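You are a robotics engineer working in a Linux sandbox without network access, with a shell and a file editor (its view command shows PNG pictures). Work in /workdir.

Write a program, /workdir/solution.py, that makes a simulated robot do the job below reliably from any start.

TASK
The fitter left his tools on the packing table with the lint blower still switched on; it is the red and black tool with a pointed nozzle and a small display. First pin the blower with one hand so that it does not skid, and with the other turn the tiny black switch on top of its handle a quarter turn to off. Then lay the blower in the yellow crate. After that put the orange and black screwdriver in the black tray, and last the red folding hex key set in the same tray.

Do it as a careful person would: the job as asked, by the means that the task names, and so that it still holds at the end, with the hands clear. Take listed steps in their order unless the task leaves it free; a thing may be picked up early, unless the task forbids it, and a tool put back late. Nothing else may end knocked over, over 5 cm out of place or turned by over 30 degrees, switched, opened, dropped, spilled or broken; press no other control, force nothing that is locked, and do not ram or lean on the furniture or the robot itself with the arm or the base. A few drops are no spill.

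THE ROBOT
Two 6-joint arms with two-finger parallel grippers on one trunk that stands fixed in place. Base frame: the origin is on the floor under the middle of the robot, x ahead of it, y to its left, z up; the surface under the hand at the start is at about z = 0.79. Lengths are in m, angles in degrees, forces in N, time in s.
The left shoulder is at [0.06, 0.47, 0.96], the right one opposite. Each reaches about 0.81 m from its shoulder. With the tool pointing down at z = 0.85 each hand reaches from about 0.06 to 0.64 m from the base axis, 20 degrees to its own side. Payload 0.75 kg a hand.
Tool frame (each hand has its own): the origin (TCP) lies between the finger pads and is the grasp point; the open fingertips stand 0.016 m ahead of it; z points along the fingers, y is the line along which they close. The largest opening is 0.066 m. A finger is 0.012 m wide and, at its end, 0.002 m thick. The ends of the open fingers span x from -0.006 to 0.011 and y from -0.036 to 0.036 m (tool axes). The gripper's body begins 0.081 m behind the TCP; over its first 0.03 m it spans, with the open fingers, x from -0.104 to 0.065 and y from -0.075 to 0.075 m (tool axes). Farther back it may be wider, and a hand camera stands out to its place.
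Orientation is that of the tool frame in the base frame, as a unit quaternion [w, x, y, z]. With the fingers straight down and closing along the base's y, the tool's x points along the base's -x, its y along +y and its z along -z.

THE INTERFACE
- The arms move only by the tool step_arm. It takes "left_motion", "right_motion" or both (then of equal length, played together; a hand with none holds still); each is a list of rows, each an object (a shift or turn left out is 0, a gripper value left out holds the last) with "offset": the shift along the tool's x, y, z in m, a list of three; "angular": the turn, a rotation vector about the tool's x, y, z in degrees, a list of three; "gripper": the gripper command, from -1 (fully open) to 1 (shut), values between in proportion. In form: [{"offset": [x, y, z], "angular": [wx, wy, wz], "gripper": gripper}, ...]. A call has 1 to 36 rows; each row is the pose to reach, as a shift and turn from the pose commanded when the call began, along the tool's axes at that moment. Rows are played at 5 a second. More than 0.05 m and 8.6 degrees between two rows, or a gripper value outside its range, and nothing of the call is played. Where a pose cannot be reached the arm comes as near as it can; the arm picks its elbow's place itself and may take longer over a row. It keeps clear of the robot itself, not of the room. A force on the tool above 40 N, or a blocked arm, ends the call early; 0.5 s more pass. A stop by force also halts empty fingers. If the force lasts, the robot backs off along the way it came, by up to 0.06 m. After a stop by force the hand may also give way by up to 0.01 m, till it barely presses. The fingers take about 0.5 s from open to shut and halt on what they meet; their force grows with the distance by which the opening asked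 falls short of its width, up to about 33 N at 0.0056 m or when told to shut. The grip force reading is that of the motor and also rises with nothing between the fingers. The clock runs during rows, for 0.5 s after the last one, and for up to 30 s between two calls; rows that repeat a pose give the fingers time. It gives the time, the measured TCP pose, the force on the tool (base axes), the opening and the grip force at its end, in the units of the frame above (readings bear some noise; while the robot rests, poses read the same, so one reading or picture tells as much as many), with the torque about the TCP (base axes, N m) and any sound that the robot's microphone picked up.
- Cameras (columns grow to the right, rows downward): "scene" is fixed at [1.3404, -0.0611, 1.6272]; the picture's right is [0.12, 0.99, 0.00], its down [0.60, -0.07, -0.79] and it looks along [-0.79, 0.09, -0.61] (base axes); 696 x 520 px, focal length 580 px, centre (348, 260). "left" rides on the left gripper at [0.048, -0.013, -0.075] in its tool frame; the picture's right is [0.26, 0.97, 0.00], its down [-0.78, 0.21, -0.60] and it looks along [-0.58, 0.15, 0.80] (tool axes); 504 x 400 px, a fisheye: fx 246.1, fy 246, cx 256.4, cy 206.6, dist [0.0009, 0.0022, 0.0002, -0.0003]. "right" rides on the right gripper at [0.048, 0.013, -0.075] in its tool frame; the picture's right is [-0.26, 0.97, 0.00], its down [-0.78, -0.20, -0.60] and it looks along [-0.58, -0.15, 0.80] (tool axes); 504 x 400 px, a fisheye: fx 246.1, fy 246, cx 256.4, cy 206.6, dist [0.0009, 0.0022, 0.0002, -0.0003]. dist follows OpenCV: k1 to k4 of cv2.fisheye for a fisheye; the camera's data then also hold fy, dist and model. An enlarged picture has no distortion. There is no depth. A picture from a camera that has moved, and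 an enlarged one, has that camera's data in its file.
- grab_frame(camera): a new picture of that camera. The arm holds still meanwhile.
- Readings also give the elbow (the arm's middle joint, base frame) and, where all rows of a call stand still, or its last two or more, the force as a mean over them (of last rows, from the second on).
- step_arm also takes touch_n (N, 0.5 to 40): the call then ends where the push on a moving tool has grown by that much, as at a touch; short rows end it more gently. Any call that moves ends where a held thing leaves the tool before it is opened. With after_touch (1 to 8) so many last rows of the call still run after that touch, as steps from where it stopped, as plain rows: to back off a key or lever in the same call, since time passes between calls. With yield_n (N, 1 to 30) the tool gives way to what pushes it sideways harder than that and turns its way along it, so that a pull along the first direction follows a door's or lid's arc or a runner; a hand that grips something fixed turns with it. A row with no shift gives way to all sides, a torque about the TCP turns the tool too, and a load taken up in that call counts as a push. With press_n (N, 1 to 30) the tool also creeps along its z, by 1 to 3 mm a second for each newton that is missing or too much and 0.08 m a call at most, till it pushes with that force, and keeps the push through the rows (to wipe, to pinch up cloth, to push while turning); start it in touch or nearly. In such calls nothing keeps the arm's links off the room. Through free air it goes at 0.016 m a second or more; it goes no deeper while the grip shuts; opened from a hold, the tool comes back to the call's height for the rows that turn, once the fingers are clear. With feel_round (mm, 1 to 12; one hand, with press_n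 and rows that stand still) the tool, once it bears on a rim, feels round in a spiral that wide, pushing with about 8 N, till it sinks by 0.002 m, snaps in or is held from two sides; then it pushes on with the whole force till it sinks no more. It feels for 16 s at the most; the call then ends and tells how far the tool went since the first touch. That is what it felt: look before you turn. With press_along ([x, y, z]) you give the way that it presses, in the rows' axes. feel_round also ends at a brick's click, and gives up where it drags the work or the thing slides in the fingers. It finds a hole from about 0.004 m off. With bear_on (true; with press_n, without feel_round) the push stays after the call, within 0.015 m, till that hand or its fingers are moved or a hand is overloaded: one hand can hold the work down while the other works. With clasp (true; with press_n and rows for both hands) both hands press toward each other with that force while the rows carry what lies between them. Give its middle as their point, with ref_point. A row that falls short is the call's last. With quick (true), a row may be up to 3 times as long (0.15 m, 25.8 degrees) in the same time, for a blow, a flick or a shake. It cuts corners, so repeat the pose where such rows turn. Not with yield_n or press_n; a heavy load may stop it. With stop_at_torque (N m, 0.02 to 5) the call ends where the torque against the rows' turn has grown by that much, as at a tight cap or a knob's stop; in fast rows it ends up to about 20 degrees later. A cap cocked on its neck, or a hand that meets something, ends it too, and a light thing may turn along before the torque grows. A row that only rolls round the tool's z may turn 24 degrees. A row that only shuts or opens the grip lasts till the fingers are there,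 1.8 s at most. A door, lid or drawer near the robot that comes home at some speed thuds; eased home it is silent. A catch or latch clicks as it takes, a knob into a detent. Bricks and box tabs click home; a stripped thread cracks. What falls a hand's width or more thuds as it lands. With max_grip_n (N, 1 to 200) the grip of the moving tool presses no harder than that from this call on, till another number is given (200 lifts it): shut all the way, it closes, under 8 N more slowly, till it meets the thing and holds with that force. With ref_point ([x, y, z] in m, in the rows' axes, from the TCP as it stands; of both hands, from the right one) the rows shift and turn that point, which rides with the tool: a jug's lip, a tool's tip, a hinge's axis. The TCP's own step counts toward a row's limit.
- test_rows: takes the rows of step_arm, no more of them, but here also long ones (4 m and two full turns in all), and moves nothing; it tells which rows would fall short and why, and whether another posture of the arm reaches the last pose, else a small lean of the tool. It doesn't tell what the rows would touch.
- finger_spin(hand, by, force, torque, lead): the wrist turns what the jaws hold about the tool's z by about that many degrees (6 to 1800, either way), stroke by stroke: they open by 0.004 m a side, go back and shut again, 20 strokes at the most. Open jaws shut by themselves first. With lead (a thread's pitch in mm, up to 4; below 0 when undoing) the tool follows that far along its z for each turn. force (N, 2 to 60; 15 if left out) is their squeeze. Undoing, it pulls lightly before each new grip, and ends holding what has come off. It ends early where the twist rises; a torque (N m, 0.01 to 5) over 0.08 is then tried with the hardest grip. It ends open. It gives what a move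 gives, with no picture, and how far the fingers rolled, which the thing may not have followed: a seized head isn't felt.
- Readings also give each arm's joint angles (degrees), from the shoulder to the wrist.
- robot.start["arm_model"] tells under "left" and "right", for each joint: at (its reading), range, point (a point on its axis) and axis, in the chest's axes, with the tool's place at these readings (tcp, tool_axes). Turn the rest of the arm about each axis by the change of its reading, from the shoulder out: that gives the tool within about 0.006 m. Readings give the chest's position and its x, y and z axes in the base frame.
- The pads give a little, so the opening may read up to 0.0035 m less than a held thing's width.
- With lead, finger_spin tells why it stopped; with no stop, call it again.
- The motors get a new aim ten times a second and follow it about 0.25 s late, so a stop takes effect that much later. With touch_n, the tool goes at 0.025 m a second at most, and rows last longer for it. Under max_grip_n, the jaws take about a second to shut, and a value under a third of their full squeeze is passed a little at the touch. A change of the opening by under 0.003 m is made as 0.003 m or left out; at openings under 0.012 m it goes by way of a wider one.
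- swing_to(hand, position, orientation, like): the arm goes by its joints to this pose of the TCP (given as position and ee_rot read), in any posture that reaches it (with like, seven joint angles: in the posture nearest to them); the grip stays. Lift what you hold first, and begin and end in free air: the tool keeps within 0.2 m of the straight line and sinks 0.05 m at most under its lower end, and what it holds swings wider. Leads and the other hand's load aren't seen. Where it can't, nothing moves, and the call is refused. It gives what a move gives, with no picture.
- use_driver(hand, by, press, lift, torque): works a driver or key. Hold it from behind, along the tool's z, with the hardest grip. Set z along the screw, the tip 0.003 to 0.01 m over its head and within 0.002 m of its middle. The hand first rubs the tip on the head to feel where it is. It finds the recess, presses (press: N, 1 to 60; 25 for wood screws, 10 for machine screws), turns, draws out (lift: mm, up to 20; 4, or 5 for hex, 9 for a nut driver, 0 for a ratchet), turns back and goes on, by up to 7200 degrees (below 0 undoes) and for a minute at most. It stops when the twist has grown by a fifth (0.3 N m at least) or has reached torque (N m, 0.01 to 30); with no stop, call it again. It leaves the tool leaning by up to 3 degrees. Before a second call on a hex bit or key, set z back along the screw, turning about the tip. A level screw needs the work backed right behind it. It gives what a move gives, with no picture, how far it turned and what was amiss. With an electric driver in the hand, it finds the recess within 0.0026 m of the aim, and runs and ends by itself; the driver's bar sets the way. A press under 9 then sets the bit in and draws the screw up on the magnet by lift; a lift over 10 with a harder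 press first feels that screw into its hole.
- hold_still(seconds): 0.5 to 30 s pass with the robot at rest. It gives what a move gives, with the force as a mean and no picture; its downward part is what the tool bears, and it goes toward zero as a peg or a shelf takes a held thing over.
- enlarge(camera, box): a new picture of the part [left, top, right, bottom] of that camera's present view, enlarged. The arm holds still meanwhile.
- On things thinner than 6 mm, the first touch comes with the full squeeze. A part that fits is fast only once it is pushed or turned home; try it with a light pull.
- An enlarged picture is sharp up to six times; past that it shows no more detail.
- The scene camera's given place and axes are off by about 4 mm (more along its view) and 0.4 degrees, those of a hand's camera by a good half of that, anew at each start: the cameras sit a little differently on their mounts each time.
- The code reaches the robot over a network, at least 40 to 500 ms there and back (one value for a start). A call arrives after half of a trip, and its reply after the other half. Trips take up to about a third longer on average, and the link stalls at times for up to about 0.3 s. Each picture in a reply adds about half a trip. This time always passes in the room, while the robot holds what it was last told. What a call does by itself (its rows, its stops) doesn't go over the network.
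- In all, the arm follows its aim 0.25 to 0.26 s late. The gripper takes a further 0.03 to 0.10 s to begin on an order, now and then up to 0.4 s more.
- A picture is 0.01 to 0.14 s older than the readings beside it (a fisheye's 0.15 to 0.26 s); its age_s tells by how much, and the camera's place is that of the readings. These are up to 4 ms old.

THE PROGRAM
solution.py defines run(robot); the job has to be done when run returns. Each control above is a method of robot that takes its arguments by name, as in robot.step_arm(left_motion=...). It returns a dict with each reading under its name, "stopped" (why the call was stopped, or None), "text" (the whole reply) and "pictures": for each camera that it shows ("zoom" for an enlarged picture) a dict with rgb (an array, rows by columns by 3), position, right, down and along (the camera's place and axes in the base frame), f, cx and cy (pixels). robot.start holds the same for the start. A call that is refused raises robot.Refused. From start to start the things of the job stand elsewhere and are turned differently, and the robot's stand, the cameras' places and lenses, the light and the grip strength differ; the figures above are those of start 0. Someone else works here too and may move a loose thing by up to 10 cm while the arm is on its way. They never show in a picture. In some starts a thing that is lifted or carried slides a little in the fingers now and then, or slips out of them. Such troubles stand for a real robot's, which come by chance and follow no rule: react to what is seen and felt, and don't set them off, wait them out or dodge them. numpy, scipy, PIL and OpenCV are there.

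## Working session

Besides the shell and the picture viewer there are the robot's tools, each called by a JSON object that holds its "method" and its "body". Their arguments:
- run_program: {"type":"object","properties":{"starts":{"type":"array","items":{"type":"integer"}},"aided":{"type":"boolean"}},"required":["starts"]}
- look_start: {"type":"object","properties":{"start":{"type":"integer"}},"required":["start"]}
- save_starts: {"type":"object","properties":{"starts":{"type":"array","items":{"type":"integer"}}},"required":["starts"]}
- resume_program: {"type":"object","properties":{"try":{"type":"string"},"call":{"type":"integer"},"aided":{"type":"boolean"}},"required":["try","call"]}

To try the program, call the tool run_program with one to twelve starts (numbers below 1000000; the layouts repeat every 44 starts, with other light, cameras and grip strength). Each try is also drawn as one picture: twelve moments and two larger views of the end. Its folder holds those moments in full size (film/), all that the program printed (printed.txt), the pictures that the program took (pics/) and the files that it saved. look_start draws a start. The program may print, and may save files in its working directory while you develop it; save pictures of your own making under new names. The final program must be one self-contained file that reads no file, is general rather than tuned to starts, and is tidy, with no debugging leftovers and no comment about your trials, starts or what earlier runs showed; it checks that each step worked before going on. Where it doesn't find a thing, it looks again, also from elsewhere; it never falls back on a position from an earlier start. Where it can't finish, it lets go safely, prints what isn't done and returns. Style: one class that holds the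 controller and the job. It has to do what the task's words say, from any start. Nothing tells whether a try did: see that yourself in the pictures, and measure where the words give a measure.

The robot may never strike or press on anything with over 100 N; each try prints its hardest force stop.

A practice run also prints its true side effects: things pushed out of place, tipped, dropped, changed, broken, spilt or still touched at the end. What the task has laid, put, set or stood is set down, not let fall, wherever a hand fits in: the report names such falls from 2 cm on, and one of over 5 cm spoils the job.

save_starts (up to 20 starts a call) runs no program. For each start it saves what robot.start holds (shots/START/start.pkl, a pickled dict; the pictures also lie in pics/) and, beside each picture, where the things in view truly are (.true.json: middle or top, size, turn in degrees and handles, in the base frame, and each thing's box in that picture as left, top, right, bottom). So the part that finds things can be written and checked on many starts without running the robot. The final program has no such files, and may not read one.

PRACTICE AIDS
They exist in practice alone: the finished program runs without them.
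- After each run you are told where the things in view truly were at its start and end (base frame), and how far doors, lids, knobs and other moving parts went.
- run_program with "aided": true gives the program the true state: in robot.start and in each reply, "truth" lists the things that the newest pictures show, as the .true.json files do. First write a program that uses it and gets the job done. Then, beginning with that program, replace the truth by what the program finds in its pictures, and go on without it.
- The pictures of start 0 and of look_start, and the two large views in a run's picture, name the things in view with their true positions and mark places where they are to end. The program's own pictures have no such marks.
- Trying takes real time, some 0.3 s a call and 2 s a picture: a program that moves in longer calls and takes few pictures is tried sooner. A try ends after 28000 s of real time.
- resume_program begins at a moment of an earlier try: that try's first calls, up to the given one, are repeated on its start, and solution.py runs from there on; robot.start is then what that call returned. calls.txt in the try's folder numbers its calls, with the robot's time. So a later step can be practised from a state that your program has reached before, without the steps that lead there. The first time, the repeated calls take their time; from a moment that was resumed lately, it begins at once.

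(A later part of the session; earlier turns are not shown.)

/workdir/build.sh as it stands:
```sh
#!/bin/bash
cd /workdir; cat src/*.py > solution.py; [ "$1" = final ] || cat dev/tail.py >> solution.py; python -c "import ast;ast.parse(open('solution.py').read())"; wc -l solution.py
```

```bash
cd /workdir/dev && cat p1.py | cut -c1-200; (python p1.py 0 22 > o1.txt 2>&1 & python p1.py 22 44 > o2.txt 2>&1; wait); cat o1.txt o2.txt | cut -c1-140
```

```text
from lib import *; from lay import *; import time
class R: pass
class Sim(Job):
    def pick(s,name,plan): s.grasp(name,plan)
    def grasp(s,name,plan):
        hand=plan.hand; s.o+=' SLIDE%.0f'%(1000*plan.grip[0]) if plan.shape is not SHAPES[name] else ''
        P=s.reached(hand,pose_on(s.places[name],plan.grip),plan.limit); s.load[hand]=SimpleNamespace(name=name,shape=SHAPES[name],hold=hold_on(s.places[name],P))
        s.o+=' %s%.0f(a%.0f p%.0f l%.0f)'%(hand[0],plan.cost,wrap(plan.grip[5],180),length(plan.grip[3:5]),within_reach(hand,pose_on(s.places[name],plan.grip),s.stretch(plan.limit))[1])
    def carry(s,hand,sp,co,h):
        spots=sp,co
        l=s.load[hand]; c,spot=s.plan_release(hand,l.name,l.shape,l.hold,*spots); P=s.reached(hand,pose_on(spot,l.hold))
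        s.o+='g%.0f'%(1000*clearance(carried(finger_points(SHAPES[l.name].width+LEEWAY),P)[None],s.things(l.name))[0]); return spot
    def review_hold(s,h): pass
    def set_down(s,hand,spot,*a): s.places[s.load[hand].name]=spot; s.load[hand]=None
def mk(s):
    r=R(); r.start=dict(start(s))
    for h in OTHER:
        r.start[h+'_position']=REST[h][:3]; x,y,z,w=Rotation.from_matrix(attitude(REST[h])).as_quat(); r.start[h+'_ee_rot']=[w,x,y,z]
    j=Sim(r); T=truth(s); j.places={n:tplace(T[NAMES[n]]) for n in SHAPES}; j.o=''; return j
def jolt(j,n,rng):
    for _ in range(99):
        a=rng.uniform(0,7); p=j.places[n]+[.09*np.cos(a),.09*np.sin(a),0,0,0]
        if clearance(posed(SHAPES[n].points,p)[None],j.things(n))[0]>.02 and .24<p[0]<.68: j.places[n]=p; return
def twice(j,*a):
    try: return j.arrange(*a)
    except Setback: j.o+=' FULL'; return j.arrange(*a)
if __name__=='__main__':
  seed=int(sys.argv[3]) if len(sys.argv)>3 else 0; rng=np.random.default_rng(seed)
  for s in range(int(sys.argv[1]),int(sys.argv[2])):
    j=mk(s); t=time.time()
    try:
        if seed: jolt(j,'blower',rng)
        p=twice(j,'blower',j.plan_switch); j.o+=' sw%.0f'%p.cost
        for n,b in STOWAGE.items():
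            if seed and n!='blower': jolt(j,n,rng)
            h=nearest_hand(j.places[b]); j.o+=' |'
            j.pick(n,twice(j,n,lambda:j.plan_transfer(h,n,*j.spots_in(n,b)))); j.set_down(h,j.carry(h,*j.spots_in(n,b),0)); j.stowed.add(n)
    except Setback as e: j.o+=' FAIL %s'%{k:j.places[k][:3].round(2).tolist() for k in STOWAGE}
    print('%2d'%s,j.o,'%.0fs'%(time.time()-t),flush=True)
 0  sw5 | l0(a0 p0 l0)g41 | r7(a0 p8 l0)g19 | r17(a24 p38 l9)g79g79 r2(a0 p8 l0)g17 8s
 1  sw7 | l0(a0 p8 l0)g41 | r14(a0 p8 l0)g14 | r10(a0 p30 l1)g10 3s
 2  sw8 | l12(a0 p22 l0)g41 | r7(a0 p8 l0)g20 | r6(a0 p15 l4)g15 4s
 3  r3(a0 p0 l3)g91g91 sw3 | l0(a0 p8 l0)g41 | r8(a0 p0 l0)g18 | r6(a0 p15 l0)g19 5s
 4  sw3 | l6(a0 p15 l8)g39 | r7(a0 p0 l0)g18 | r3(a0 p15 l0)g14 3s
 5  sw2 | l1(a0 p8 l3)g37 | r10(a0 p8 l0)g14 | r8(a0 p30 l4)g38g38 r1(a0 p8 l0)g17 6s
 6  r2(a0 p0 l0)g151g151 sw2 | l0(a0 p8 l0)g41 | r7(a0 p0 l0)g18 | r5(a0 p8 l0)g20 5s
 7  sw4 | l2(a0 p15 l0)g39 | r7(a0 p8 l0)g20 | r4(a0 p8 l0)g17 5s
 8  r3(a0 p0 l0)g137g137 sw3 | l0(a0 p8 l0)g41 | r7(a0 p8 l0)g19 | r3(a0 p15 l0)g18 4s
 9  sw3 | l4(a0 p22 l3)g40 | r8(a0 p0 l0)g16 | r14(a0 p30 l3)g11 3s
10  sw13 | l0(a0 p0 l0)g41 | r8(a0 p8 l0)g20 | r6(a0 p8 l0)g13 3s
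11  r5(a0 p8 l1)g144g144 sw3 | l2(a0 p8 l5)g37 | r7(a0 p8 l0)g19 | r10(a0 p30 l2)g13 4s
12  r4(a0 p15 l4)g103g103 sw3 | l0(a0 p8 l0)g41 | r7(a0 p8 l0)g20 | r8(a0 p15 l0)g11 3s
13  r5(a0 p15 l1)g50g50 sw4 | l3(a0 p15 l0)g41 | r7(a0 p8 l0)g19 | r2(a0 p8 l0)g17 5s
14  sw1 | l0(a0 p0 l0)g41 | r7(a0 p8 l0)g19 | r8(a0 p8 l3)g16 5s
15  r1(a0 p0 l0)g107g107 sw2 | l0(a0 p8 l0)g41 | r8(a0 p8 l0)g19 | r8(a0 p22 l0)g18 6s
16  sw2 | l0(a0 p0 l0)g41 | r7(a0 p8 l0)g20 | r11(a0 p30 l4)g12 4s
17  r3(a0 p0 l0)g58g58 sw3 | l1(a0 p8 l1)g41 | r7(a0 p8 l0)g19 | r1(a0 p8 l0)g17 5s
18  sw3 | l2(a0 p15 l0)g37 | r9(a0 p0 l0)g18 | r5(a0 p0 l0)g10 4s
19  l1(a0 p0 l0)g82g82 sw1 | l0(a0 p0 l0)g41 | r8(a0 p0 l0)g18 | l6(a0 p22 l0)g45g45 r7(a0 p15 l0)g19 9s
20  r6(a0 p8 l0)g56g56 sw4 | l4(a0 p15 l2)g41 | r9(a0 p0 l0)g18 | r11(a0 p22 l6)g16 5s
21  sw3 | l4(a0 p15 l6)g38 | r7(a0 p8 l0)g20 | r6(a0 p15 l0)g19 4s
22  r2(a0 p15 l0)g1000g1000 sw5 | l0(a0 p8 l0)g41 | r7(a0 p8 l0)g19 | r7(a0 p8 l8)g19 6s
23  r2(a0 p15 l0)g1000g1000 sw3 | l0(a0 p0 l0)g41 | r9(a0 p0 l0)g18 | r17(a24 p38 l10)g1000g1000 r8(a0 p15 l0)g11 9s
24  sw8 | SLIDE-106 l6(a0 p15 l0) l0(a0 p8 l0)g41 | r7(a0 p8 l0)g20 | r9(a0 p15 l5)g20 5s
25  sw1 | l0(a0 p0 l0)g41 | r7(a0 p0 l0)g18 | r7(a0 p22 l0)g16 3s
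26  sw2 | l0(a0 p0 l0)g41 | r7(a0 p8 l0)g19 | r8(a0 p38 l5)g78g78 r1(a0 p8 l0)g17 6s
27  r5(a0 p0 l0)g98g98 sw4 | l2(a0 p15 l1)g41 | r9(a0 p8 l0)g14 | r1(a0 p8 l0)g17 5s
28  sw2 | l0(a0 p0 l0)g41 | r9(a0 p8 l0)g14 | r8(a0 p38 l6)g116g116 r1(a0 p8 l0)g17 7s
29  sw2 | l4(a0 p22 l1)g40 | r7(a0 p8 l0)g19 | r3(a0 p8 l0)g17 4s
30  r1(a0 p0 l0)g151g151 sw2 | l0(a0 p8 l0)g42 | r10(a0 p0 l0)g18 | r7(a0 p22 l0)g16 6s
31  sw1 | l1(a0 p8 l2)g39 | r7(a0 p8 l0)g20 | r4(a0 p15 l0)g18 4s
32  sw1 | l0(a0 p0 l0)g41 | r7(a0 p8 l0)g19 | r9(a0 p30 l5)g43g43 r3(a0 p0 l0)g15 7s
33  sw14 | SLIDE-106 l6(a0 p8 l0) l0(a0 p8 l0)g41 | r8(a0 p0 l0)g18 | r8(a0 p15 l0)g18 10s
34  sw2 | l1(a0 p8 l4)g41 | r7(a0 p8 l0)g20 | r7(a0 p15 l0)g19 4s
35  sw4 | l10(a0 p30 l6)g41 | r7(a0 p0 l0)g18 | r8(a0 p15 l0)g19 5s
36  sw4 | r2(a0 p15 l0)g1000g1000 l0(a0 p8 l0)g41 | r8(a0 p8 l0)g19 | r5(a0 p15 l0)g19 6s
37  sw4 | l1(a0 p8 l3)g37 | r7(a0 p0 l0)g18 | r11(a-12 p15 l9)g17 5s
38  sw9 | SLIDE-60 l9(a0 p15 l0) l2(a0 p15 l0)g39 | r7(a0 p8 l0)g20 | r9(a0 p30 l0)g14 7s
39  r2(a0 p8 l1)g1000g1000 sw4 | l0(a0 p0 l0)g41 | r8(a0 p8 l0)g19 | r24(a24 p38 l13)g97g97 r5(a0 p8 l0)g16 9s
40  r2(a0 p0 l0)g93g93 sw2 | l0(a0 p8 l0)g41 | r8(a0 p8 l0)g17 | r5(a0 p0 l0)g10 5s
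41  r4(a0 p0 l0)g40g40 sw3 | l1(a0 p8 l1)g41 | r7(a0 p0 l0)g18 | r3(a0 p15 l0)g14 6s
42  sw1 | l0(a0 p0 l0)g41 | r8(a0 p8 l0)g19 | l13(a12 p38 l8)g48g48 r4(a0 p0 l0)g15 6s
43  r2(a0 p0 l0)g1000g1000 sw2 | l0(a0 p8 l0)g41 | r7(a0 p0 l0)g18 | r4(a0 p15 l0)g18 6s
```

{"method": "run_program", "body": {"starts": [1344,1353,1358,1356,1322,1355,1388,1397,1402], "aided": true}}

```text
start 1344: the program ran to its end; ended at 292 s after 158 calls; force stops 0; side effects: none; picture: runs/041_start1344/film.png
truly, at the start (base frame, m): lint blower middle [0.564, 0.063, 0.807], turned -78.0 degrees; lint blower switch middle [0.547, 0.144, 0.835], turned to 90.0 degrees (shut 0.0, open 90.0); steamed yarn crate top [0.465, 0.44, 0.794], turned 15.0 degrees; cross screwdriver middle [0.394, -0.156, 0.805], turned 9.0 degrees; condensate tray top [0.474, -0.389, 0.794], turned -80.0 degrees; hex key set middle [0.603, -0.127, 0.804], turned 176.0 degrees; condensate tray middle [0.474, -0.389, 0.82], turned -80.0 degrees
truly, at the end (base frame, m): lint blower middle [0.452, 0.424, 0.811], turned 16.0 degrees; lint blower switch middle [0.373, 0.401, 0.839], turned to 0.0 degrees (shut 0.0, open 90.0); steamed yarn crate top [0.465, 0.44, 0.794], turned 15.0 degrees; cross screwdriver middle [0.512, -0.381, 0.807], turned -62.0 degrees; condensate tray top [0.475, -0.389, 0.794], turned -80.0 degrees; hex key set middle [0.462, -0.424, 0.808], turned -80.0 degrees; condensate tray middle [0.475, -0.389, 0.82], turned -80.0 degrees
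truly, parts that move: lint blower switch turns from 0 (shut) to 90 (open) degrees: 90 at the start, -0 to 90 on the way, 0 at the end
Trying again: the screwdriver slipped out of the right hand.
Done.
t292

start 1353: the program ran to its end; ended at 261 s after 149 calls; force stops 0; side effects: none; picture: runs/041_start1353/film.png
truly, at the start (base frame, m): lint blower middle [0.509, -0.039, 0.807], turned -49.0 degrees; lint blower switch middle [0.454, 0.023, 0.835], turned to 90.0 degrees (shut 0.0, open 90.0); steamed yarn crate top [0.441, 0.343, 0.794], turned 158.0 degrees; cross screwdriver middle [0.323, -0.23, 0.805], turned -65.0 degrees; condensate tray top [0.644, -0.481, 0.794], turned -2.0 degrees; hex key set middle [0.484, -0.236, 0.804], turned 72.0 degrees; steamed yarn crate middle [0.441, 0.343, 0.84], turned 158.0 degrees
truly, at the end (base frame, m): lint blower middle [0.469, 0.349, 0.811], turned -22.0 degrees; lint blower switch middle [0.392, 0.379, 0.839], turned to 0.0 degrees (shut 0.0, open 90.0); steamed yarn crate top [0.441, 0.343, 0.794], turned 158.0 degrees; cross screwdriver middle [0.643, -0.517, 0.809], turned -18.0 degrees; condensate tray top [0.645, -0.481, 0.794], turned -2.0 degrees; hex key set middle [0.685, -0.465, 0.808], turned 12.0 degrees; steamed yarn crate middle [0.441, 0.343, 0.84], turned 158.0 degrees
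truly, parts that move: lint blower switch turns from 0 (shut) to 90 (open) degrees: 90 at the start, -0 to 90 on the way, 0 at the end
Trying again: the screwdriver is somewhere else now.
Done.
t261

start 1358: the program ran to its end; ended at 276 s after 148 calls; force stops 0; side effects: none; picture: runs/041_start1358/film.png
truly, at the start (base frame, m): lint blower middle [0.488, -0.043, 0.807], turned -45.0 degrees; lint blower switch middle [0.429, 0.016, 0.835], turned to 90.0 degrees (shut 0.0, open 90.0); steamed yarn crate top [0.446, 0.32, 0.794], turned -150.0 degrees; cross screwdriver middle [0.366, -0.232, 0.805], turned -27.0 degrees; condensate tray top [0.648, -0.54, 0.794], turned -174.0 degrees; hex key set middle [0.666, -0.219, 0.804], turned -151.0 degrees; steamed yarn crate middle [0.446, 0.32, 0.84], turned -150.0 degrees; condensate tray middle [0.648, -0.54, 0.82], turned -174.0 degrees
truly, at the end (base frame, m): lint blower middle [0.439, 0.287, 0.811], turned 16.0 degrees; lint blower switch middle [0.36, 0.264, 0.839], turned to 0.0 degrees (shut 0.0, open 90.0); steamed yarn crate top [0.446, 0.32, 0.794], turned -150.0 degrees; cross screwdriver middle [0.646, -0.502, 0.809], turned 21.0 degrees; condensate tray top [0.649, -0.54, 0.794], turned -174.0 degrees; hex key set middle [0.69, -0.557, 0.808], turned 172.0 degrees; steamed yarn crate middle [0.446, 0.32, 0.84], turned -150.0 degrees
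truly, parts that move: lint blower switch turns from 0 (shut) to 90 (open) degrees: 90 at the start, -0 to 90 on the way, 0 at the end
Done.
t276

start 1356: the program ran to its end; ended at 261 s after 151 calls; force stops 0; side effects: none; picture: runs/041_start1356/film.png
truly, at the start (base frame, m): lint blower middle [0.429, -0.048, 0.807], turned -87.0 degrees; lint blower switch middle [0.424, 0.034, 0.835], turned to 90.0 degrees (shut 0.0, open 90.0); steamed yarn crate top [0.469, 0.428, 0.794], turned -4.0 degrees; cross screwdriver middle [0.365, -0.3, 0.805], turned -91.0 degrees; condensate tray top [0.578, -0.445, 0.794], turned 46.0 degrees; hex key set middle [0.567, -0.161, 0.804], turned 34.0 degrees; condensate tray middle [0.578, -0.445, 0.82], turned 46.0 degrees; wax ring middle [0.65, -0.041, 0.798], turned -90.0 degrees
truly, at the end (base frame, m): lint blower middle [0.451, 0.417, 0.811], turned -4.0 degrees; lint blower switch middle [0.369, 0.422, 0.839], turned to 0.0 degrees (shut 0.0, open 90.0); steamed yarn crate top [0.469, 0.428, 0.794], turned -3.0 degrees; cross screwdriver middle [0.557, -0.425, 0.809], turned 61.0 degrees; condensate tray top [0.58, -0.445, 0.794], turned 46.0 degrees; hex key set middle [0.628, -0.44, 0.808], turned -119.0 degrees; steamed yarn crate middle [0.469, 0.428, 0.84], turned -3.0 degrees
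truly, parts that move: lint blower switch turns from 0 (shut) to 90 (open) degrees: 90 at the start, -0 to 90 on the way, 0 at the end
Trying again: the blower is somewhere else now.
Done.
t261

start 1322: the program ran to its end; ended at 302 s after 137 calls; force stops 0; side effects: none; picture: runs/041_start1322/film.png
truly, at the start (base frame, m): lint blower middle [0.468, -0.015, 0.807], turned -34.0 degrees; lint blower switch middle [0.4, 0.031, 0.835], turned to 90.0 degrees (shut 0.0, open 90.0); steamed yarn crate top [0.495, 0.423, 0.794], turned 170.0 degrees; cross screwdriver middle [0.3, -0.221, 0.805], turned 31.0 degrees; condensate tray top [0.405, -0.51, 0.794], turned 63.0 degrees; hex key set middle [0.58, -0.177, 0.804], turned 135.0 degrees; condensate tray middle [0.405, -0.51, 0.82], turned 63.0 degrees; wax ring middle [0.65, -0.032, 0.798], turned -90.0 degrees
truly, at the end (base frame, m): lint blower middle [0.52, 0.453, 0.811], turned 6.0 degrees; lint blower switch middle [0.438, 0.445, 0.839], turned to 0.0 degrees (shut 0.0, open 90.0); steamed yarn crate top [0.495, 0.423, 0.794], turned 170.0 degrees; cross screwdriver middle [0.433, -0.52, 0.809], turned 50.0 degrees; condensate tray top [0.407, -0.51, 0.794], turned 63.0 degrees; hex key set middle [0.398, -0.466, 0.808], turned 48.0 degrees
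truly, parts that move: lint blower switch turns from 0 (shut) to 90 (open) degrees: 90 at the start, -0 to 90 on the way, 0 at the end
Trying again: the hex key set is somewhere else now.
Done.
t302

start 1355: the program ran to its end; ended at 235 s after 133 calls; force stops 0; side effects: none; picture: runs/041_start1355/film.png
truly, at the start (base frame, m): lint blower middle [0.464, 0.004, 0.807], turned -105.0 degrees; lint blower switch middle [0.484, 0.084, 0.835], turned to 90.0 degrees (shut 0.0, open 90.0); steamed yarn crate top [0.564, 0.441, 0.794], turned 153.0 degrees; cross screwdriver middle [0.404, -0.296, 0.805], turned 95.0 degrees; condensate tray top [0.633, -0.421, 0.794], turned -48.0 degrees; hex key set middle [0.5, -0.191, 0.804], turned 41.0 degrees; condensate tray middle [0.633, -0.421, 0.82], turned -48.0 degrees
truly, at the end (base frame, m): lint blower middle [0.604, 0.472, 0.811], turned -11.0 degrees; lint blower switch middle [0.523, 0.487, 0.839], turned to 0.0 degrees (shut 0.0, open 90.0); steamed yarn crate top [0.564, 0.441, 0.794], turned 153.0 degrees; cross screwdriver middle [0.618, -0.438, 0.809], turned -61.0 degrees; condensate tray top [0.634, -0.421, 0.794], turned -48.0 degrees; hex key set middle [0.686, -0.432, 0.808], turned -45.0 degrees
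truly, parts that move: lint blower switch turns from 0 (shut) to 90 (open) degrees: 90 at the start, -0 to 90 on the way, 0 at the end
Done.
t235

start 1388: the program ran to its end; ended at 325 s after 143 calls; force stops 0; side effects: none; picture: runs/041_start1388/film.png
truly, at the start (base frame, m): lint blower middle [0.564, 0.063, 0.807], turned -78.0 degrees; lint blower switch middle [0.547, 0.144, 0.835], turned to 90.0 degrees (shut 0.0, open 90.0); steamed yarn crate top [0.465, 0.44, 0.794], turned 15.0 degrees; cross screwdriver middle [0.394, -0.156, 0.805], turned 9.0 degrees; condensate tray top [0.474, -0.389, 0.794], turned -80.0 degrees; hex key set middle [0.603, -0.127, 0.804], turned 176.0 degrees; condensate tray middle [0.474, -0.389, 0.82], turned -80.0 degrees
truly, at the end (base frame, m): lint blower middle [0.454, 0.425, 0.811], turned 16.0 degrees; lint blower switch middle [0.374, 0.402, 0.839], turned to 0.0 degrees (shut 0.0, open 90.0); steamed yarn crate top [0.465, 0.44, 0.794], turned 15.0 degrees; cross screwdriver middle [0.51, -0.384, 0.809], turned -64.0 degrees; condensate tray top [0.475, -0.389, 0.794], turned -80.0 degrees; hex key set middle [0.461, -0.424, 0.808], turned -64.0 degrees; condensate tray middle [0.475, -0.389, 0.82], turned -80.0 degrees
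truly, parts that move: lint blower switch turns from 0 (shut) to 90 (open) degrees: 90 at the start, -0 to 90 on the way, 0 at the end
Done.
t325

start 1397: the program ran to its end; ended at 263 s after 139 calls; force stops 0; side effects: none; picture: runs/041_start1397/film.png
truly, at the start (base frame, m): lint blower middle [0.509, -0.039, 0.807], turned -49.0 degrees; lint blower switch middle [0.454, 0.023, 0.835], turned to 90.0 degrees (shut 0.0, open 90.0); steamed yarn crate top [0.441, 0.343, 0.794], turned 158.0 degrees; cross screwdriver middle [0.323, -0.23, 0.805], turned -65.0 degrees; condensate tray top [0.644, -0.481, 0.794], turned -2.0 degrees; hex key set middle [0.484, -0.236, 0.804], turned 72.0 degrees; condensate tray middle [0.644, -0.481, 0.82], turned -2.0 degrees; steamed yarn crate middle [0.441, 0.343, 0.84], turned 158.0 degrees; wax ring middle [0.65, -0.077, 0.798], turned -90.0 degrees
truly, at the end (base frame, m): lint blower middle [0.469, 0.35, 0.811], turned -21.0 degrees; lint blower switch middle [0.392, 0.38, 0.839], turned to 0.0 degrees (shut 0.0, open 90.0); steamed yarn crate top [0.441, 0.343, 0.794], turned 158.0 degrees; cross screwdriver middle [0.644, -0.515, 0.809], turned -19.0 degrees; condensate tray top [0.645, -0.481, 0.794], turned -2.0 degrees; hex key set middle [0.681, -0.465, 0.808], turned -3.0 degrees; steamed yarn crate middle [0.441, 0.343, 0.84], turned 158.0 degrees
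truly, parts that move: lint blower switch turns from 0 (shut) to 90 (open) degrees: 90 at the start, -0 to 90 on the way, 0 at the end
Done.
t263

start 1402: the program ran to its end; ended at 259 s after 141 calls; force stops 0; side effects: none; picture: runs/041_start1402/film.png
truly, at the start (base frame, m): lint blower middle [0.488, -0.043, 0.807], turned -45.0 degrees; lint blower switch middle [0.429, 0.016, 0.835], turned to 90.0 degrees (shut 0.0, open 90.0); steamed yarn crate top [0.446, 0.32, 0.794], turned -150.0 degrees; cross screwdriver middle [0.366, -0.232, 0.805], turned -27.0 degrees; condensate tray top [0.648, -0.54, 0.794], turned -174.0 degrees; hex key set middle [0.666, -0.219, 0.804], turned -151.0 degrees; steamed yarn crate middle [0.446, 0.32, 0.84], turned -150.0 degrees
truly, at the end (base frame, m): lint blower middle [0.442, 0.286, 0.811], turned 16.0 degrees; lint blower switch middle [0.362, 0.264, 0.839], turned to 0.0 degrees (shut 0.0, open 90.0); steamed yarn crate top [0.446, 0.32, 0.794], turned -150.0 degrees; cross screwdriver middle [0.645, -0.507, 0.809], turned 21.0 degrees; condensate tray top [0.649, -0.54, 0.794], turned -174.0 degrees; hex key set middle [0.691, -0.563, 0.808], turned 172.0 degrees; steamed yarn crate middle [0.446, 0.32, 0.84], turned -150.0 degrees
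truly, parts that move: lint blower switch turns from 0 (shut) to 90 (open) degrees: 90 at the start, -0 to 90 on the way, 0 at the end
Done.
t258
```

```bash
cd /workdir && ./build.sh final && awk 'length>120{print FILENAME": "FNR": "length}' solution.py; grep -c 'DEV\|truth\|open(' solution.py; grep -n '#' solution.py | grep -v '# -----'; tail -4 solution.py; cp solution.py dev/final_v2.py; md5sum solution.py
```

```text
1373 solution.py
0


def run(robot):
    Job(robot).run()
2c46d8c59c052c0b407ec30b91914db7  solution.py
```

{"method": "run_program", "body": {"starts": [4401,4404,4407,4410,4413,4416,4419,4422,4425,4428,4431,4434]}}

```text
start 4401: the program ran to its end; ended at 317 s after 147 calls; force stops 0; side effects: none; picture: runs/042_start4401/film.png
truly, at the start (base frame, m): lint blower middle [0.464, 0.063, 0.807], turned -31.0 degrees; lint blower switch middle [0.393, 0.105, 0.835], turned to 90.0 degrees (shut 0.0, open 90.0); steamed yarn crate top [0.515, 0.399, 0.794], turned -88.0 degrees; cross screwdriver middle [0.343, -0.519, 0.805], turned 103.0 degrees; condensate tray top [0.511, -0.538, 0.794], turned -89.0 degrees; hex key set middle [0.685, -0.243, 0.804], turned -138.0 degrees; condensate tray middle [0.511, -0.538, 0.82], turned -89.0 degrees
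truly, at the end (base frame, m): lint blower middle [0.52, 0.378, 0.811], turned -90.0 degrees; lint blower switch middle [0.52, 0.46, 0.839], turned to 0.0 degrees (shut 0.0, open 90.0); steamed yarn crate top [0.515, 0.399, 0.794], turned -88.0 degrees; cross screwdriver middle [0.546, -0.537, 0.809], turned 77.0 degrees; condensate tray top [0.511, -0.538, 0.794], turned -89.0 degrees; hex key set middle [0.487, -0.522, 0.808], turned 77.0 degrees
truly, parts that move: lint blower switch turns from 0 (shut) to 90 (open) degrees: 90 at the start, -0 to 90 on the way, 0 at the end
Trying again: the hex key set slipped out of the right hand.
Done.

start 4404: the program ran to its end; ended at 266 s after 135 calls; force stops 0; side effects: none; picture: runs/042_start4404/film.png
truly, at the start (base frame, m): lint blower middle [0.419, -0.025, 0.807], turned -103.0 degrees; lint blower switch middle [0.437, 0.056, 0.835], turned to 90.0 degrees (shut 0.0, open 90.0); steamed yarn crate top [0.45, 0.311, 0.794], turned -174.0 degrees; cross screwdriver middle [0.316, -0.302, 0.805], turned -54.0 degrees; condensate tray top [0.463, -0.53, 0.794], turned -173.0 degrees; hex key set middle [0.485, -0.312, 0.804], turned 31.0 degrees; condensate tray middle [0.463, -0.53, 0.82], turned -173.0 degrees; steamed yarn crate middle [0.45, 0.311, 0.84], turned -174.0 degrees
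truly, at the end (base frame, m): lint blower middle [0.456, 0.285, 0.811], turned -159.0 degrees; lint blower switch middle [0.533, 0.315, 0.839], turned to 0.0 degrees (shut 0.0, open 90.0); steamed yarn crate top [0.45, 0.311, 0.794], turned -174.0 degrees; cross screwdriver middle [0.461, -0.493, 0.809], turned 170.0 degrees; condensate tray top [0.464, -0.53, 0.794], turned -173.0 degrees; hex key set middle [0.436, -0.551, 0.808], turned -7.0 degrees; steamed yarn crate middle [0.45, 0.311, 0.84], turned -174.0 degrees
truly, parts that move: lint blower switch turns from 0 (shut) to 90 (open) degrees: 90 at the start, -0 to 90 on the way, 0 at the end
Trying again: the screwdriver is somewhere else now.
Done.

start 4407: the program ran to its end; ended at 306 s after 140 calls; force stops 0; side effects: none; picture: runs/042_start4407/film.png
truly, at the start (base frame, m): lint blower middle [0.412, -0.029, 0.807], turned -54.0 degrees; lint blower switch middle [0.363, 0.037, 0.835], turned to 90.0 degrees (shut 0.0, open 90.0); steamed yarn crate top [0.495, 0.4, 0.794], turned 151.0 degrees; cross screwdriver middle [0.309, -0.4, 0.805], turned 92.0 degrees; condensate tray top [0.579, -0.542, 0.794], turned 46.0 degrees; hex key set middle [0.573, -0.252, 0.804], turned 165.0 degrees
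truly, at the end (base frame, m): lint blower middle [0.522, 0.41, 0.811], turned -14.0 degrees; lint blower switch middle [0.441, 0.43, 0.839], turned to 0.0 degrees (shut 0.0, open 90.0); steamed yarn crate top [0.495, 0.4, 0.794], turned 151.0 degrees; cross screwdriver middle [0.555, -0.516, 0.809], turned 62.0 degrees; condensate tray top [0.58, -0.542, 0.794], turned 46.0 degrees; hex key set middle [0.626, -0.533, 0.808], turned 61.0 degrees
truly, parts that move: lint blower switch turns from 0 (shut) to 90 (open) degrees: 90 at the start, -0 to 90 on the way, 0 at the end
Done.

start 4410: the program ran to its end; ended at 271 s after 127 calls; force stops 0; side effects: none; picture: runs/042_start4410/film.png
truly, at the start (base frame, m): lint blower middle [0.427, 0.173, 0.807], turned -27.0 degrees; lint blower switch middle [0.353, 0.21, 0.835], turned to 90.0 degrees (shut 0.0, open 90.0); steamed yarn crate top [0.443, 0.584, 0.794], turned 112.0 degrees; cross screwdriver middle [0.366, -0.097, 0.805], turned 87.0 degrees; condensate tray top [0.599, -0.33, 0.794], turned -27.0 degrees; hex key set middle [0.445, -0.092, 0.804], turned 63.0 degrees; wax ring middle [0.65, 0.11, 0.798], turned -90.0 degrees
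truly, at the end (base frame, m): lint blower middle [0.467, 0.571, 0.811], turned -68.0 degrees; lint blower switch middle [0.437, 0.648, 0.839], turned to 0.0 degrees (shut 0.0, open 90.0); steamed yarn crate top [0.443, 0.584, 0.794], turned 112.0 degrees; cross screwdriver middle [0.616, -0.297, 0.809], turned -11.0 degrees; condensate tray top [0.6, -0.33, 0.794], turned -27.0 degrees; hex key set middle [0.628, -0.355, 0.808], turned -26.0 degrees
truly, parts that move: lint blower switch turns from 0 (shut) to 90 (open) degrees: 90 at the start, -0 to 90 on the way, 0 at the end
Done.

start 4413: the program ran to its end; ended at 322 s after 150 calls; force stops 0; side effects: none; picture: runs/042_start4413/film.png
truly, at the start (base frame, m): lint blower middle [0.506, -0.118, 0.807], turned -103.0 degrees; lint blower switch middle [0.524, -0.037, 0.835], turned to 90.0 degrees (shut 0.0, open 90.0); steamed yarn crate top [0.448, 0.282, 0.794], turned -136.0 degrees; cross screwdriver middle [0.367, -0.326, 0.805], turned -173.0 degrees; condensate tray top [0.52, -0.594, 0.794], turned 46.0 degrees; hex key set middle [0.579, -0.357, 0.804], turned 1.0 degrees; steamed yarn crate middle [0.448, 0.282, 0.84], turned -136.0 degrees
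truly, at the end (base frame, m): lint blower middle [0.46, 0.251, 0.811], turned 28.0 degrees; lint blower switch middle [0.387, 0.213, 0.839], turned to 0.0 degrees (shut 0.0, open 90.0); steamed yarn crate top [0.448, 0.282, 0.794], turned -136.0 degrees; cross screwdriver middle [0.499, -0.573, 0.809], turned -149.0 degrees; condensate tray top [0.52, -0.594, 0.794], turned 46.0 degrees; hex key set middle [0.508, -0.627, 0.808], turned 32.0 degrees; steamed yarn crate middle [0.448, 0.282, 0.84], turned -136.0 degrees
truly, parts that move: lint blower switch turns from 0 (shut) to 90 (open) degrees: 90 at the start, -0 to 90 on the way, 0 at the end
Done.

start 4416: the program ran to its end; ended at 231 s after 129 calls; force stops 0; side effects: none; picture: runs/042_start4416/film.png
truly, at the start (base frame, m): lint blower middle [0.363, 0.051, 0.807], turned -154.0 degrees; lint blower switch middle [0.437, 0.087, 0.835], turned to 90.0 degrees (shut 0.0, open 90.0); steamed yarn crate top [0.484, 0.481, 0.794], turned 172.0 degrees; cross screwdriver middle [0.325, -0.206, 0.805], turned -14.0 degrees; condensate tray top [0.539, -0.402, 0.794], turned -95.0 degrees; hex key set middle [0.662, -0.169, 0.804], turned -177.0 degrees; condensate tray middle [0.539, -0.402, 0.82], turned -95.0 degrees
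truly, at the end (base frame, m): lint blower middle [0.51, 0.49, 0.811], turned 171.0 degrees; lint blower switch middle [0.591, 0.476, 0.839], turned to 0.0 degrees (shut 0.0, open 90.0); steamed yarn crate top [0.484, 0.481, 0.794], turned 172.0 degrees; cross screwdriver middle [0.579, -0.406, 0.809], turned -80.0 degrees; condensate tray top [0.541, -0.402, 0.794], turned -95.0 degrees; hex key set middle [0.518, -0.396, 0.808], turned -80.0 degrees
truly, parts that move: lint blower switch turns from 0 (shut) to 90 (open) degrees: 90 at the start, 0 to 90 on the way, 0 at the end
Done.

start 4419: the program ran to its end; ended at 344 s after 171 calls; force stops 0; side effects: none; picture: runs/042_start4419/film.png
truly, at the start (base frame, m): lint blower middle [0.404, 0.226, 0.807], turned -163.0 degrees; lint blower switch middle [0.483, 0.25, 0.835], turned to 90.0 degrees (shut 0.0, open 90.0); steamed yarn crate top [0.467, 0.579, 0.794], turned -38.0 degrees; cross screwdriver middle [0.282, -0.23, 0.805], turned -45.0 degrees; condensate tray top [0.528, -0.137, 0.794], turned 4.0 degrees; hex key set middle [0.507, 0.024, 0.804], turned 157.0 degrees; condensate tray middle [0.528, -0.137, 0.82], turned 4.0 degrees; wax ring middle [0.65, 0.109, 0.798], turned -90.0 degrees; steamed yarn crate middle [0.467, 0.579, 0.84], turned -38.0 degrees
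truly, at the end (base frame, m): lint blower middle [0.493, 0.571, 0.811], turned 140.0 degrees; lint blower switch middle [0.557, 0.518, 0.839], turned to 0.0 degrees (shut 0.0, open 90.0); steamed yarn crate top [0.467, 0.579, 0.794], turned -38.0 degrees; cross screwdriver middle [0.534, -0.169, 0.809], turned -11.0 degrees; condensate tray top [0.53, -0.136, 0.794], turned 4.0 degrees; hex key set middle [0.567, -0.099, 0.808], turned 18.0 degrees
truly, parts that move: lint blower switch turns from 0 (shut) to 90 (open) degrees: 90 at the start, -0 to 90 on the way, 0 at the end
Done.

start 4422: the program ran to its end; ended at 512 s after 237 calls; force stops 0; side effects: none; picture: runs/042_start4422/film.png
truly, at the start (base frame, m): lint blower middle [0.463, -0.068, 0.807], turned -108.0 degrees; lint blower switch middle [0.488, 0.011, 0.835], turned to 90.0 degrees (shut 0.0, open 90.0); steamed yarn crate top [0.473, 0.389, 0.794], turned -75.0 degrees; cross screwdriver middle [0.343, -0.418, 0.805], turned -95.0 degrees; condensate tray top [0.537, -0.523, 0.794], turned -73.0 degrees; hex key set middle [0.63, -0.172, 0.804], turned -153.0 degrees; condensate tray middle [0.537, -0.523, 0.82], turned -73.0 degrees
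truly, at the end (base frame, m): lint blower middle [0.507, 0.372, 0.822], turned -90.0 degrees; lint blower switch middle [0.479, 0.455, 0.822], turned to 0.0 degrees (shut 0.0, open 90.0); steamed yarn crate top [0.473, 0.389, 0.794], turned -75.0 degrees; cross screwdriver middle [0.559, -0.503, 0.809], turned -41.0 degrees; condensate tray top [0.555, -0.517, 0.794], turned -72.0 degrees; hex key set middle [0.562, -0.551, 0.808], turned 150.0 degrees; steamed yarn crate middle [0.473, 0.389, 0.84], turned -75.0 degrees
truly, parts that move: lint blower switch turns from 0 (shut) to 90 (open) degrees: 90 at the start, -0 to 90 on the way, 0 at the end
Trying again: the blower is somewhere else now.
Trying again: the blower slipped out of the left hand.
Trying again: the right hand does not see the hex key set lying still.
Trying again: there is no room for the hex key set in the tray.
Done.

start 4425: the program ran to its end; ended at 244 s after 132 calls; force stops 0; side effects: none; picture: runs/042_start4425/film.png
truly, at the start (base frame, m): lint blower middle [0.374, 0.043, 0.807], turned -123.0 degrees; lint blower switch middle [0.42, 0.112, 0.835], turned to 90.0 degrees (shut 0.0, open 90.0); steamed yarn crate top [0.454, 0.375, 0.794], turned -180.0 degrees; cross screwdriver middle [0.311, -0.401, 0.805], turned -75.0 degrees; condensate tray top [0.539, -0.516, 0.794], turned -4.0 degrees; hex key set middle [0.63, -0.178, 0.804], turned -163.0 degrees; condensate tray middle [0.539, -0.516, 0.82], turned -4.0 degrees; wax ring middle [0.65, -0.044, 0.798], turned -90.0 degrees
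truly, at the end (base frame, m): lint blower middle [0.444, 0.361, 0.811], turned 0.0 degrees; lint blower switch middle [0.361, 0.36, 0.839], turned to 0.0 degrees (shut 0.0, open 90.0); steamed yarn crate top [0.454, 0.375, 0.794], turned -179.0 degrees; cross screwdriver middle [0.546, -0.485, 0.809], turned 10.0 degrees; condensate tray top [0.54, -0.516, 0.794], turned -4.0 degrees; hex key set middle [0.581, -0.544, 0.808], turned 175.0 degrees; steamed yarn crate middle [0.454, 0.375, 0.84], turned -179.0 degrees
truly, parts that move: lint blower switch turns from 0 (shut) to 90 (open) degrees: 90 at the start, -0 to 90 on the way, 0 at the end
Trying again: the blower is somewhere else now.
Done.

start 4428: the program ran to its end; ended at 262 s after 145 calls; force stops 0; side effects: none; picture: runs/042_start4428/film.png
truly, at the start (base frame, m): lint blower middle [0.369, 0.037, 0.807], turned -111.0 degrees; lint blower switch middle [0.398, 0.114, 0.835], turned to 90.0 degrees (shut 0.0, open 90.0); steamed yarn crate top [0.436, 0.364, 0.794], turned 175.0 degrees; cross screwdriver middle [0.267, -0.242, 0.805], turned -80.0 degrees; condensate tray top [0.553, -0.348, 0.794], turned 28.0 degrees; hex key set middle [0.568, -0.012, 0.804], turned -172.0 degrees; condensate tray middle [0.553, -0.348, 0.82], turned 28.0 degrees; steamed yarn crate middle [0.436, 0.364, 0.84], turned 175.0 degrees
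truly, at the end (base frame, m): lint blower middle [0.445, 0.357, 0.811], turned -4.0 degrees; lint blower switch middle [0.362, 0.362, 0.839], turned to 0.0 degrees (shut 0.0, open 90.0); steamed yarn crate top [0.436, 0.364, 0.794], turned 175.0 degrees; cross screwdriver middle [0.541, -0.31, 0.809], turned -167.0 degrees; condensate tray top [0.554, -0.347, 0.794], turned 28.0 degrees; hex key set middle [0.529, -0.37, 0.808], turned -166.0 degrees; steamed yarn crate middle [0.436, 0.364, 0.84], turned 175.0 degrees
truly, parts that move: lint blower switch turns from 0 (shut) to 90 (open) degrees: 90 at the start, -0 to 90 on the way, 0 at the end
Done.

start 4431: the program ran to its end; ended at 251 s after 132 calls; force stops 0; side effects: none; picture: runs/042_start4431/film.png
truly, at the start (base frame, m): lint blower middle [0.4, 0.011, 0.807], turned -108.0 degrees; lint blower switch middle [0.425, 0.09, 0.835], turned to 90.0 degrees (shut 0.0, open 90.0); steamed yarn crate top [0.583, 0.4, 0.794], turned 79.0 degrees; cross screwdriver middle [0.362, -0.214, 0.805], turned 14.0 degrees; condensate tray top [0.566, -0.499, 0.794], turned -106.0 degrees; hex key set middle [0.563, -0.168, 0.804], turned 179.0 degrees
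truly, at the end (base frame, m): lint blower middle [0.58, 0.401, 0.811], turned 65.0 degrees; lint blower switch middle [0.545, 0.326, 0.839], turned to 0.0 degrees (shut 0.0, open 90.0); steamed yarn crate top [0.583, 0.4, 0.794], turned 80.0 degrees; cross screwdriver middle [0.603, -0.509, 0.809], turned 58.0 degrees; condensate tray top [0.567, -0.499, 0.794], turned -106.0 degrees; hex key set middle [0.557, -0.461, 0.808], turned 59.0 degrees
truly, parts that move: lint blower switch turns from 0 (shut) to 90 (open) degrees: 90 at the start, 0 to 90 on the way, 0 at the end
Done.

start 4434: the program ran to its end; ended at 205 s after 127 calls; force stops 0; side effects: none; picture: runs/042_start4434/film.png
truly, at the start (base frame, m): lint blower middle [0.415, 0.051, 0.807], turned -143.0 degrees; lint blower switch middle [0.481, 0.101, 0.835], turned to 90.0 degrees (shut 0.0, open 90.0); steamed yarn crate top [0.557, 0.462, 0.794], turned 95.0 degrees; cross screwdriver middle [0.321, -0.17, 0.805], turned 71.0 degrees; condensate tray top [0.628, -0.459, 0.794], turned 33.0 degrees; hex key set middle [0.545, -0.193, 0.804], turned -160.0 degrees
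truly, at the end (base frame, m): lint blower middle [0.561, 0.444, 0.811], turned 94.0 degrees; lint blower switch middle [0.566, 0.361, 0.839], turned to 0.0 degrees (shut 0.0, open 90.0); steamed yarn crate top [0.557, 0.462, 0.794], turned 95.0 degrees; cross screwdriver middle [0.609, -0.429, 0.809], turned 49.0 degrees; condensate tray top [0.629, -0.459, 0.794], turned 33.0 degrees; hex key set middle [0.676, -0.459, 0.808], turned -146.0 degrees
truly, parts that move: lint blower switch turns from 0 (shut) to 90 (open) degrees: 90 at the start, -0 to 90 on the way, 0 at the end
Done.
```

```bash
cd /workdir && md5sum solution.py dev/final_v2.py && wc -l solution.py && ls runs | tail -15 && cat runs/042_start4422/printed.txt
```

```text
2c46d8c59c052c0b407ec30b91914db7  solution.py
2c46d8c59c052c0b407ec30b91914db7  dev/final_v2.py
1373 solution.py
041_start1388
041_start1397
041_start1402
042_start4401
042_start4404
042_start4407
042_start4410
042_start4413
042_start4416
042_start4419
042_start4422
042_start4425
042_start4428
042_start4431
042_start4434
Trying again: the blower is somewhere else now.
Trying again: the blower slipped out of the left hand.
Trying again: the right hand does not see the hex key set lying still.
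Trying again: there is no room for the hex key set in the tray.
Done.
```

View /workdir/runs/042_start4422/film.png

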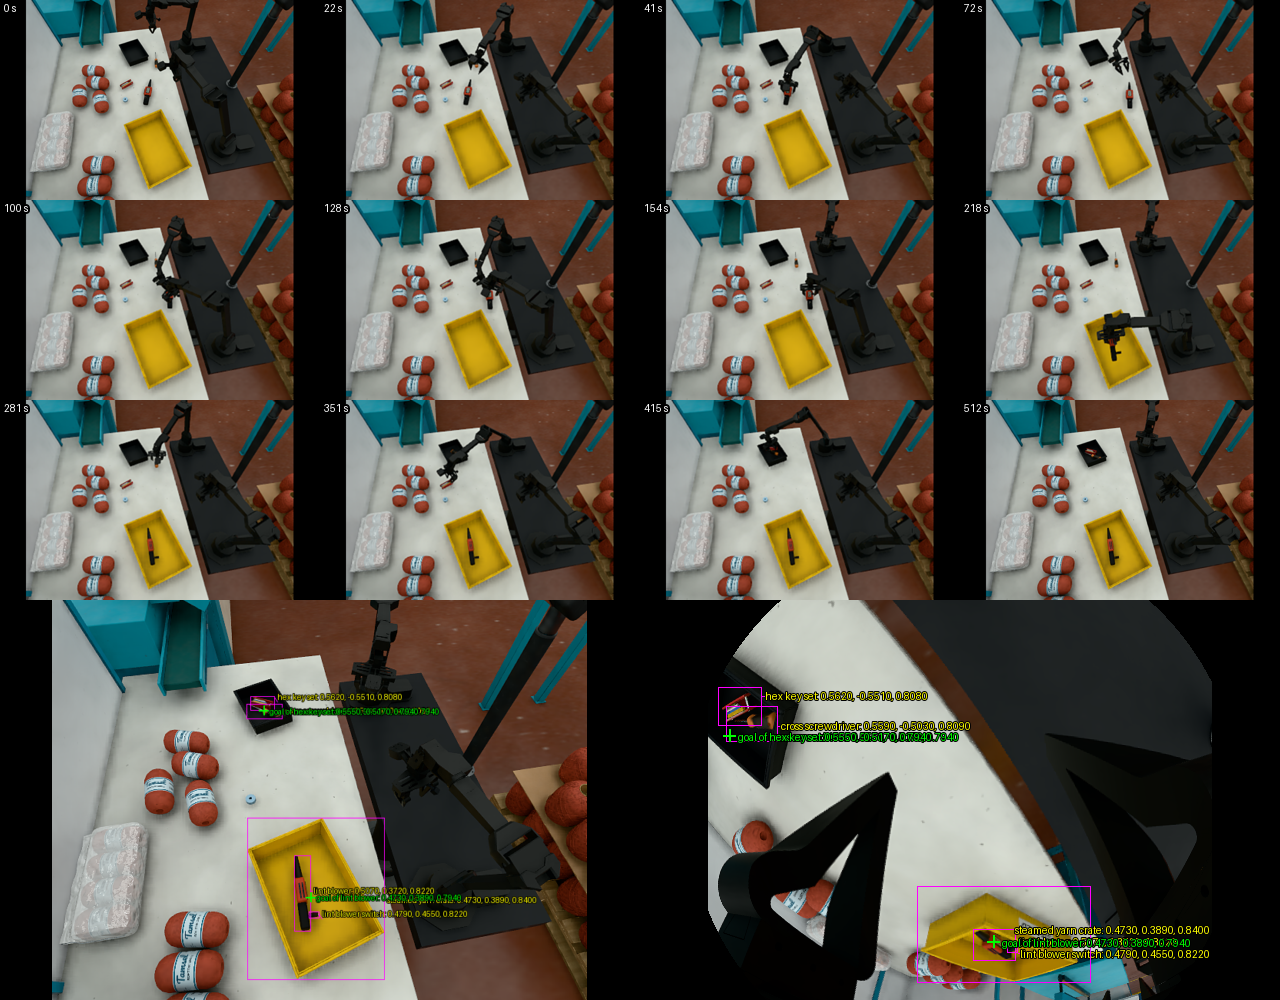

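```bash
cd /workdir && ls runs/042_start4422 runs/042_start4422/film && ls runs/042_start4422/pics | wc -l && cat runs/042_start4422/calls.txt | cut -c1-170 | tail -150
```

```text
runs/042_start4422:
calls.txt
film
film.png
pics
printed.txt
solution.py

runs/042_start4422/film:
00_0s.png
01_22s.png
02_41s.png
03_72s.png
04_100s.png
05_128s.png
06_154s.png
07_218s.png
08_281s.png
09_351s.png
10_415s.png
11_512s.png
198
88 167.1 s step_arm
89 168.1 s swing_to
90 170.9 s step_arm
91 171.2 s grab_frame
92 195.5 s grab_frame
93 199.8 s step_arm
94 200.1 s grab_frame
95 202.6 s step_arm
96 202.8 s grab_frame
97 204.3 s hold_still
98 204.5 s grab_frame
99 207.0 s step_arm
100 208.4 s step_arm
101 210.8 s step_arm
102 211.0 s grab_frame
103 218.5 s step_arm
104 218.7 s grab_frame
105 221.6 s grab_frame
106 223.6 s step_arm
107 226.6 s step_arm
108 228.9 s step_arm
109 231.1 s step_arm
110 234.2 s step_arm
111 236.4 s step_arm
112 236.7 s grab_frame
113 253.4 s grab_frame
114 258.2 s step_arm
115 262.4 s step_arm
116 262.7 s grab_frame
117 263.9 s grab_frame
118 267.0 s step_arm
119 267.2 s grab_frame
120 267.7 s grab_frame
121 272.4 s step_arm
122 272.7 s grab_frame
123 275.4 s step_arm
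124 275.6 s grab_frame
125 277.1 s hold_still
126 277.4 s grab_frame
127 279.6 s step_arm
128 279.9 s grab_frame
129 281.3 s hold_still
130 281.6 s grab_frame
131 284.3 s step_arm
132 286.1 s step_arm
133 288.5 s step_arm
134 288.7 s grab_frame
135 297.2 s step_arm
136 297.5 s grab_frame
137 300.1 s grab_frame
138 303.1 s step_arm
139 303.4 s grab_frame
140 306.1 s step_arm
141 306.4 s grab_frame
142 308.3 s hold_still
143 308.6 s grab_frame
144 311.9 s step_arm
145 312.1 s grab_frame
146 314.8 s grab_frame
147 316.8 s step_arm
148 320.0 s step_arm
149 322.3 s step_arm
150 323.7 s step_arm
151 326.6 s step_arm
152 328.0 s step_arm
153 328.2 s grab_frame
154 330.3 s grab_frame
155 332.4 s hold_still
156 332.6 s grab_frame
157 338.3 s step_arm
158 338.6 s grab_frame
159 339.0 s grab_frame
160 342.4 s step_arm
161 342.7 s grab_frame
162 345.2 s step_arm
163 345.5 s grab_frame
164 346.9 s hold_still
165 347.2 s grab_frame
166 349.1 s step_arm
167 349.4 s grab_frame
168 350.8 s hold_still
169 351.1 s grab_frame
170 353.8 s step_arm
171 355.6 s step_arm
172 358.0 s step_arm
173 358.2 s grab_frame
174 364.7 s step_arm
175 364.9 s grab_frame
176 366.5 s grab_frame
177 369.4 s step_arm
178 372.6 s step_arm
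179 375.0 s step_arm
180 376.3 s step_arm
181 379.3 s step_arm
182 380.9 s step_arm
183 381.1 s grab_frame
184 391.0 s step_arm
185 391.3 s grab_frame
186 401.3 s step_arm
187 401.6 s grab_frame
188 410.7 s step_arm
189 411.0 s grab_frame
190 415.2 s step_arm
191 415.5 s grab_frame
192 417.9 s hold_still
193 418.2 s grab_frame
194 421.7 s step_arm
195 422.0 s grab_frame
196 424.4 s hold_still
197 424.7 s grab_frame
198 428.9 s step_arm
199 430.2 s step_arm
200 432.6 s step_arm
201 432.8 s grab_frame
202 442.4 s step_arm
203 442.6 s grab_frame
204 445.1 s grab_frame
205 447.5 s step_arm
206 450.7 s step_arm
207 453.1 s step_arm
208 454.2 s step_arm
209 457.1 s step_arm
210 458.5 s step_arm
211 458.8 s grab_frame
212 460.4 s grab_frame
213 467.6 s step_arm
214 467.9 s grab_frame
215 469.3 s grab_frame
216 472.1 s step_arm
217 472.4 s grab_frame
218 475.6 s step_arm
219 475.9 s grab_frame
220 477.3 s hold_still
221 477.6 s grab_frame
222 481.0 s step_arm
223 482.9 s step_arm
224 485.3 s step_arm
225 485.5 s grab_frame
226 489.3 s step_arm
227 489.6 s grab_frame
228 491.2 s grab_frame
229 493.7 s step_arm
230 496.9 s step_arm
231 499.0 s step_arm
232 500.4 s step_arm
233 503.4 s step_arm
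234 504.7 s step_arm
235 505.0 s grab_frame
236 506.5 s grab_frame
237 512.2 s step_arm
```

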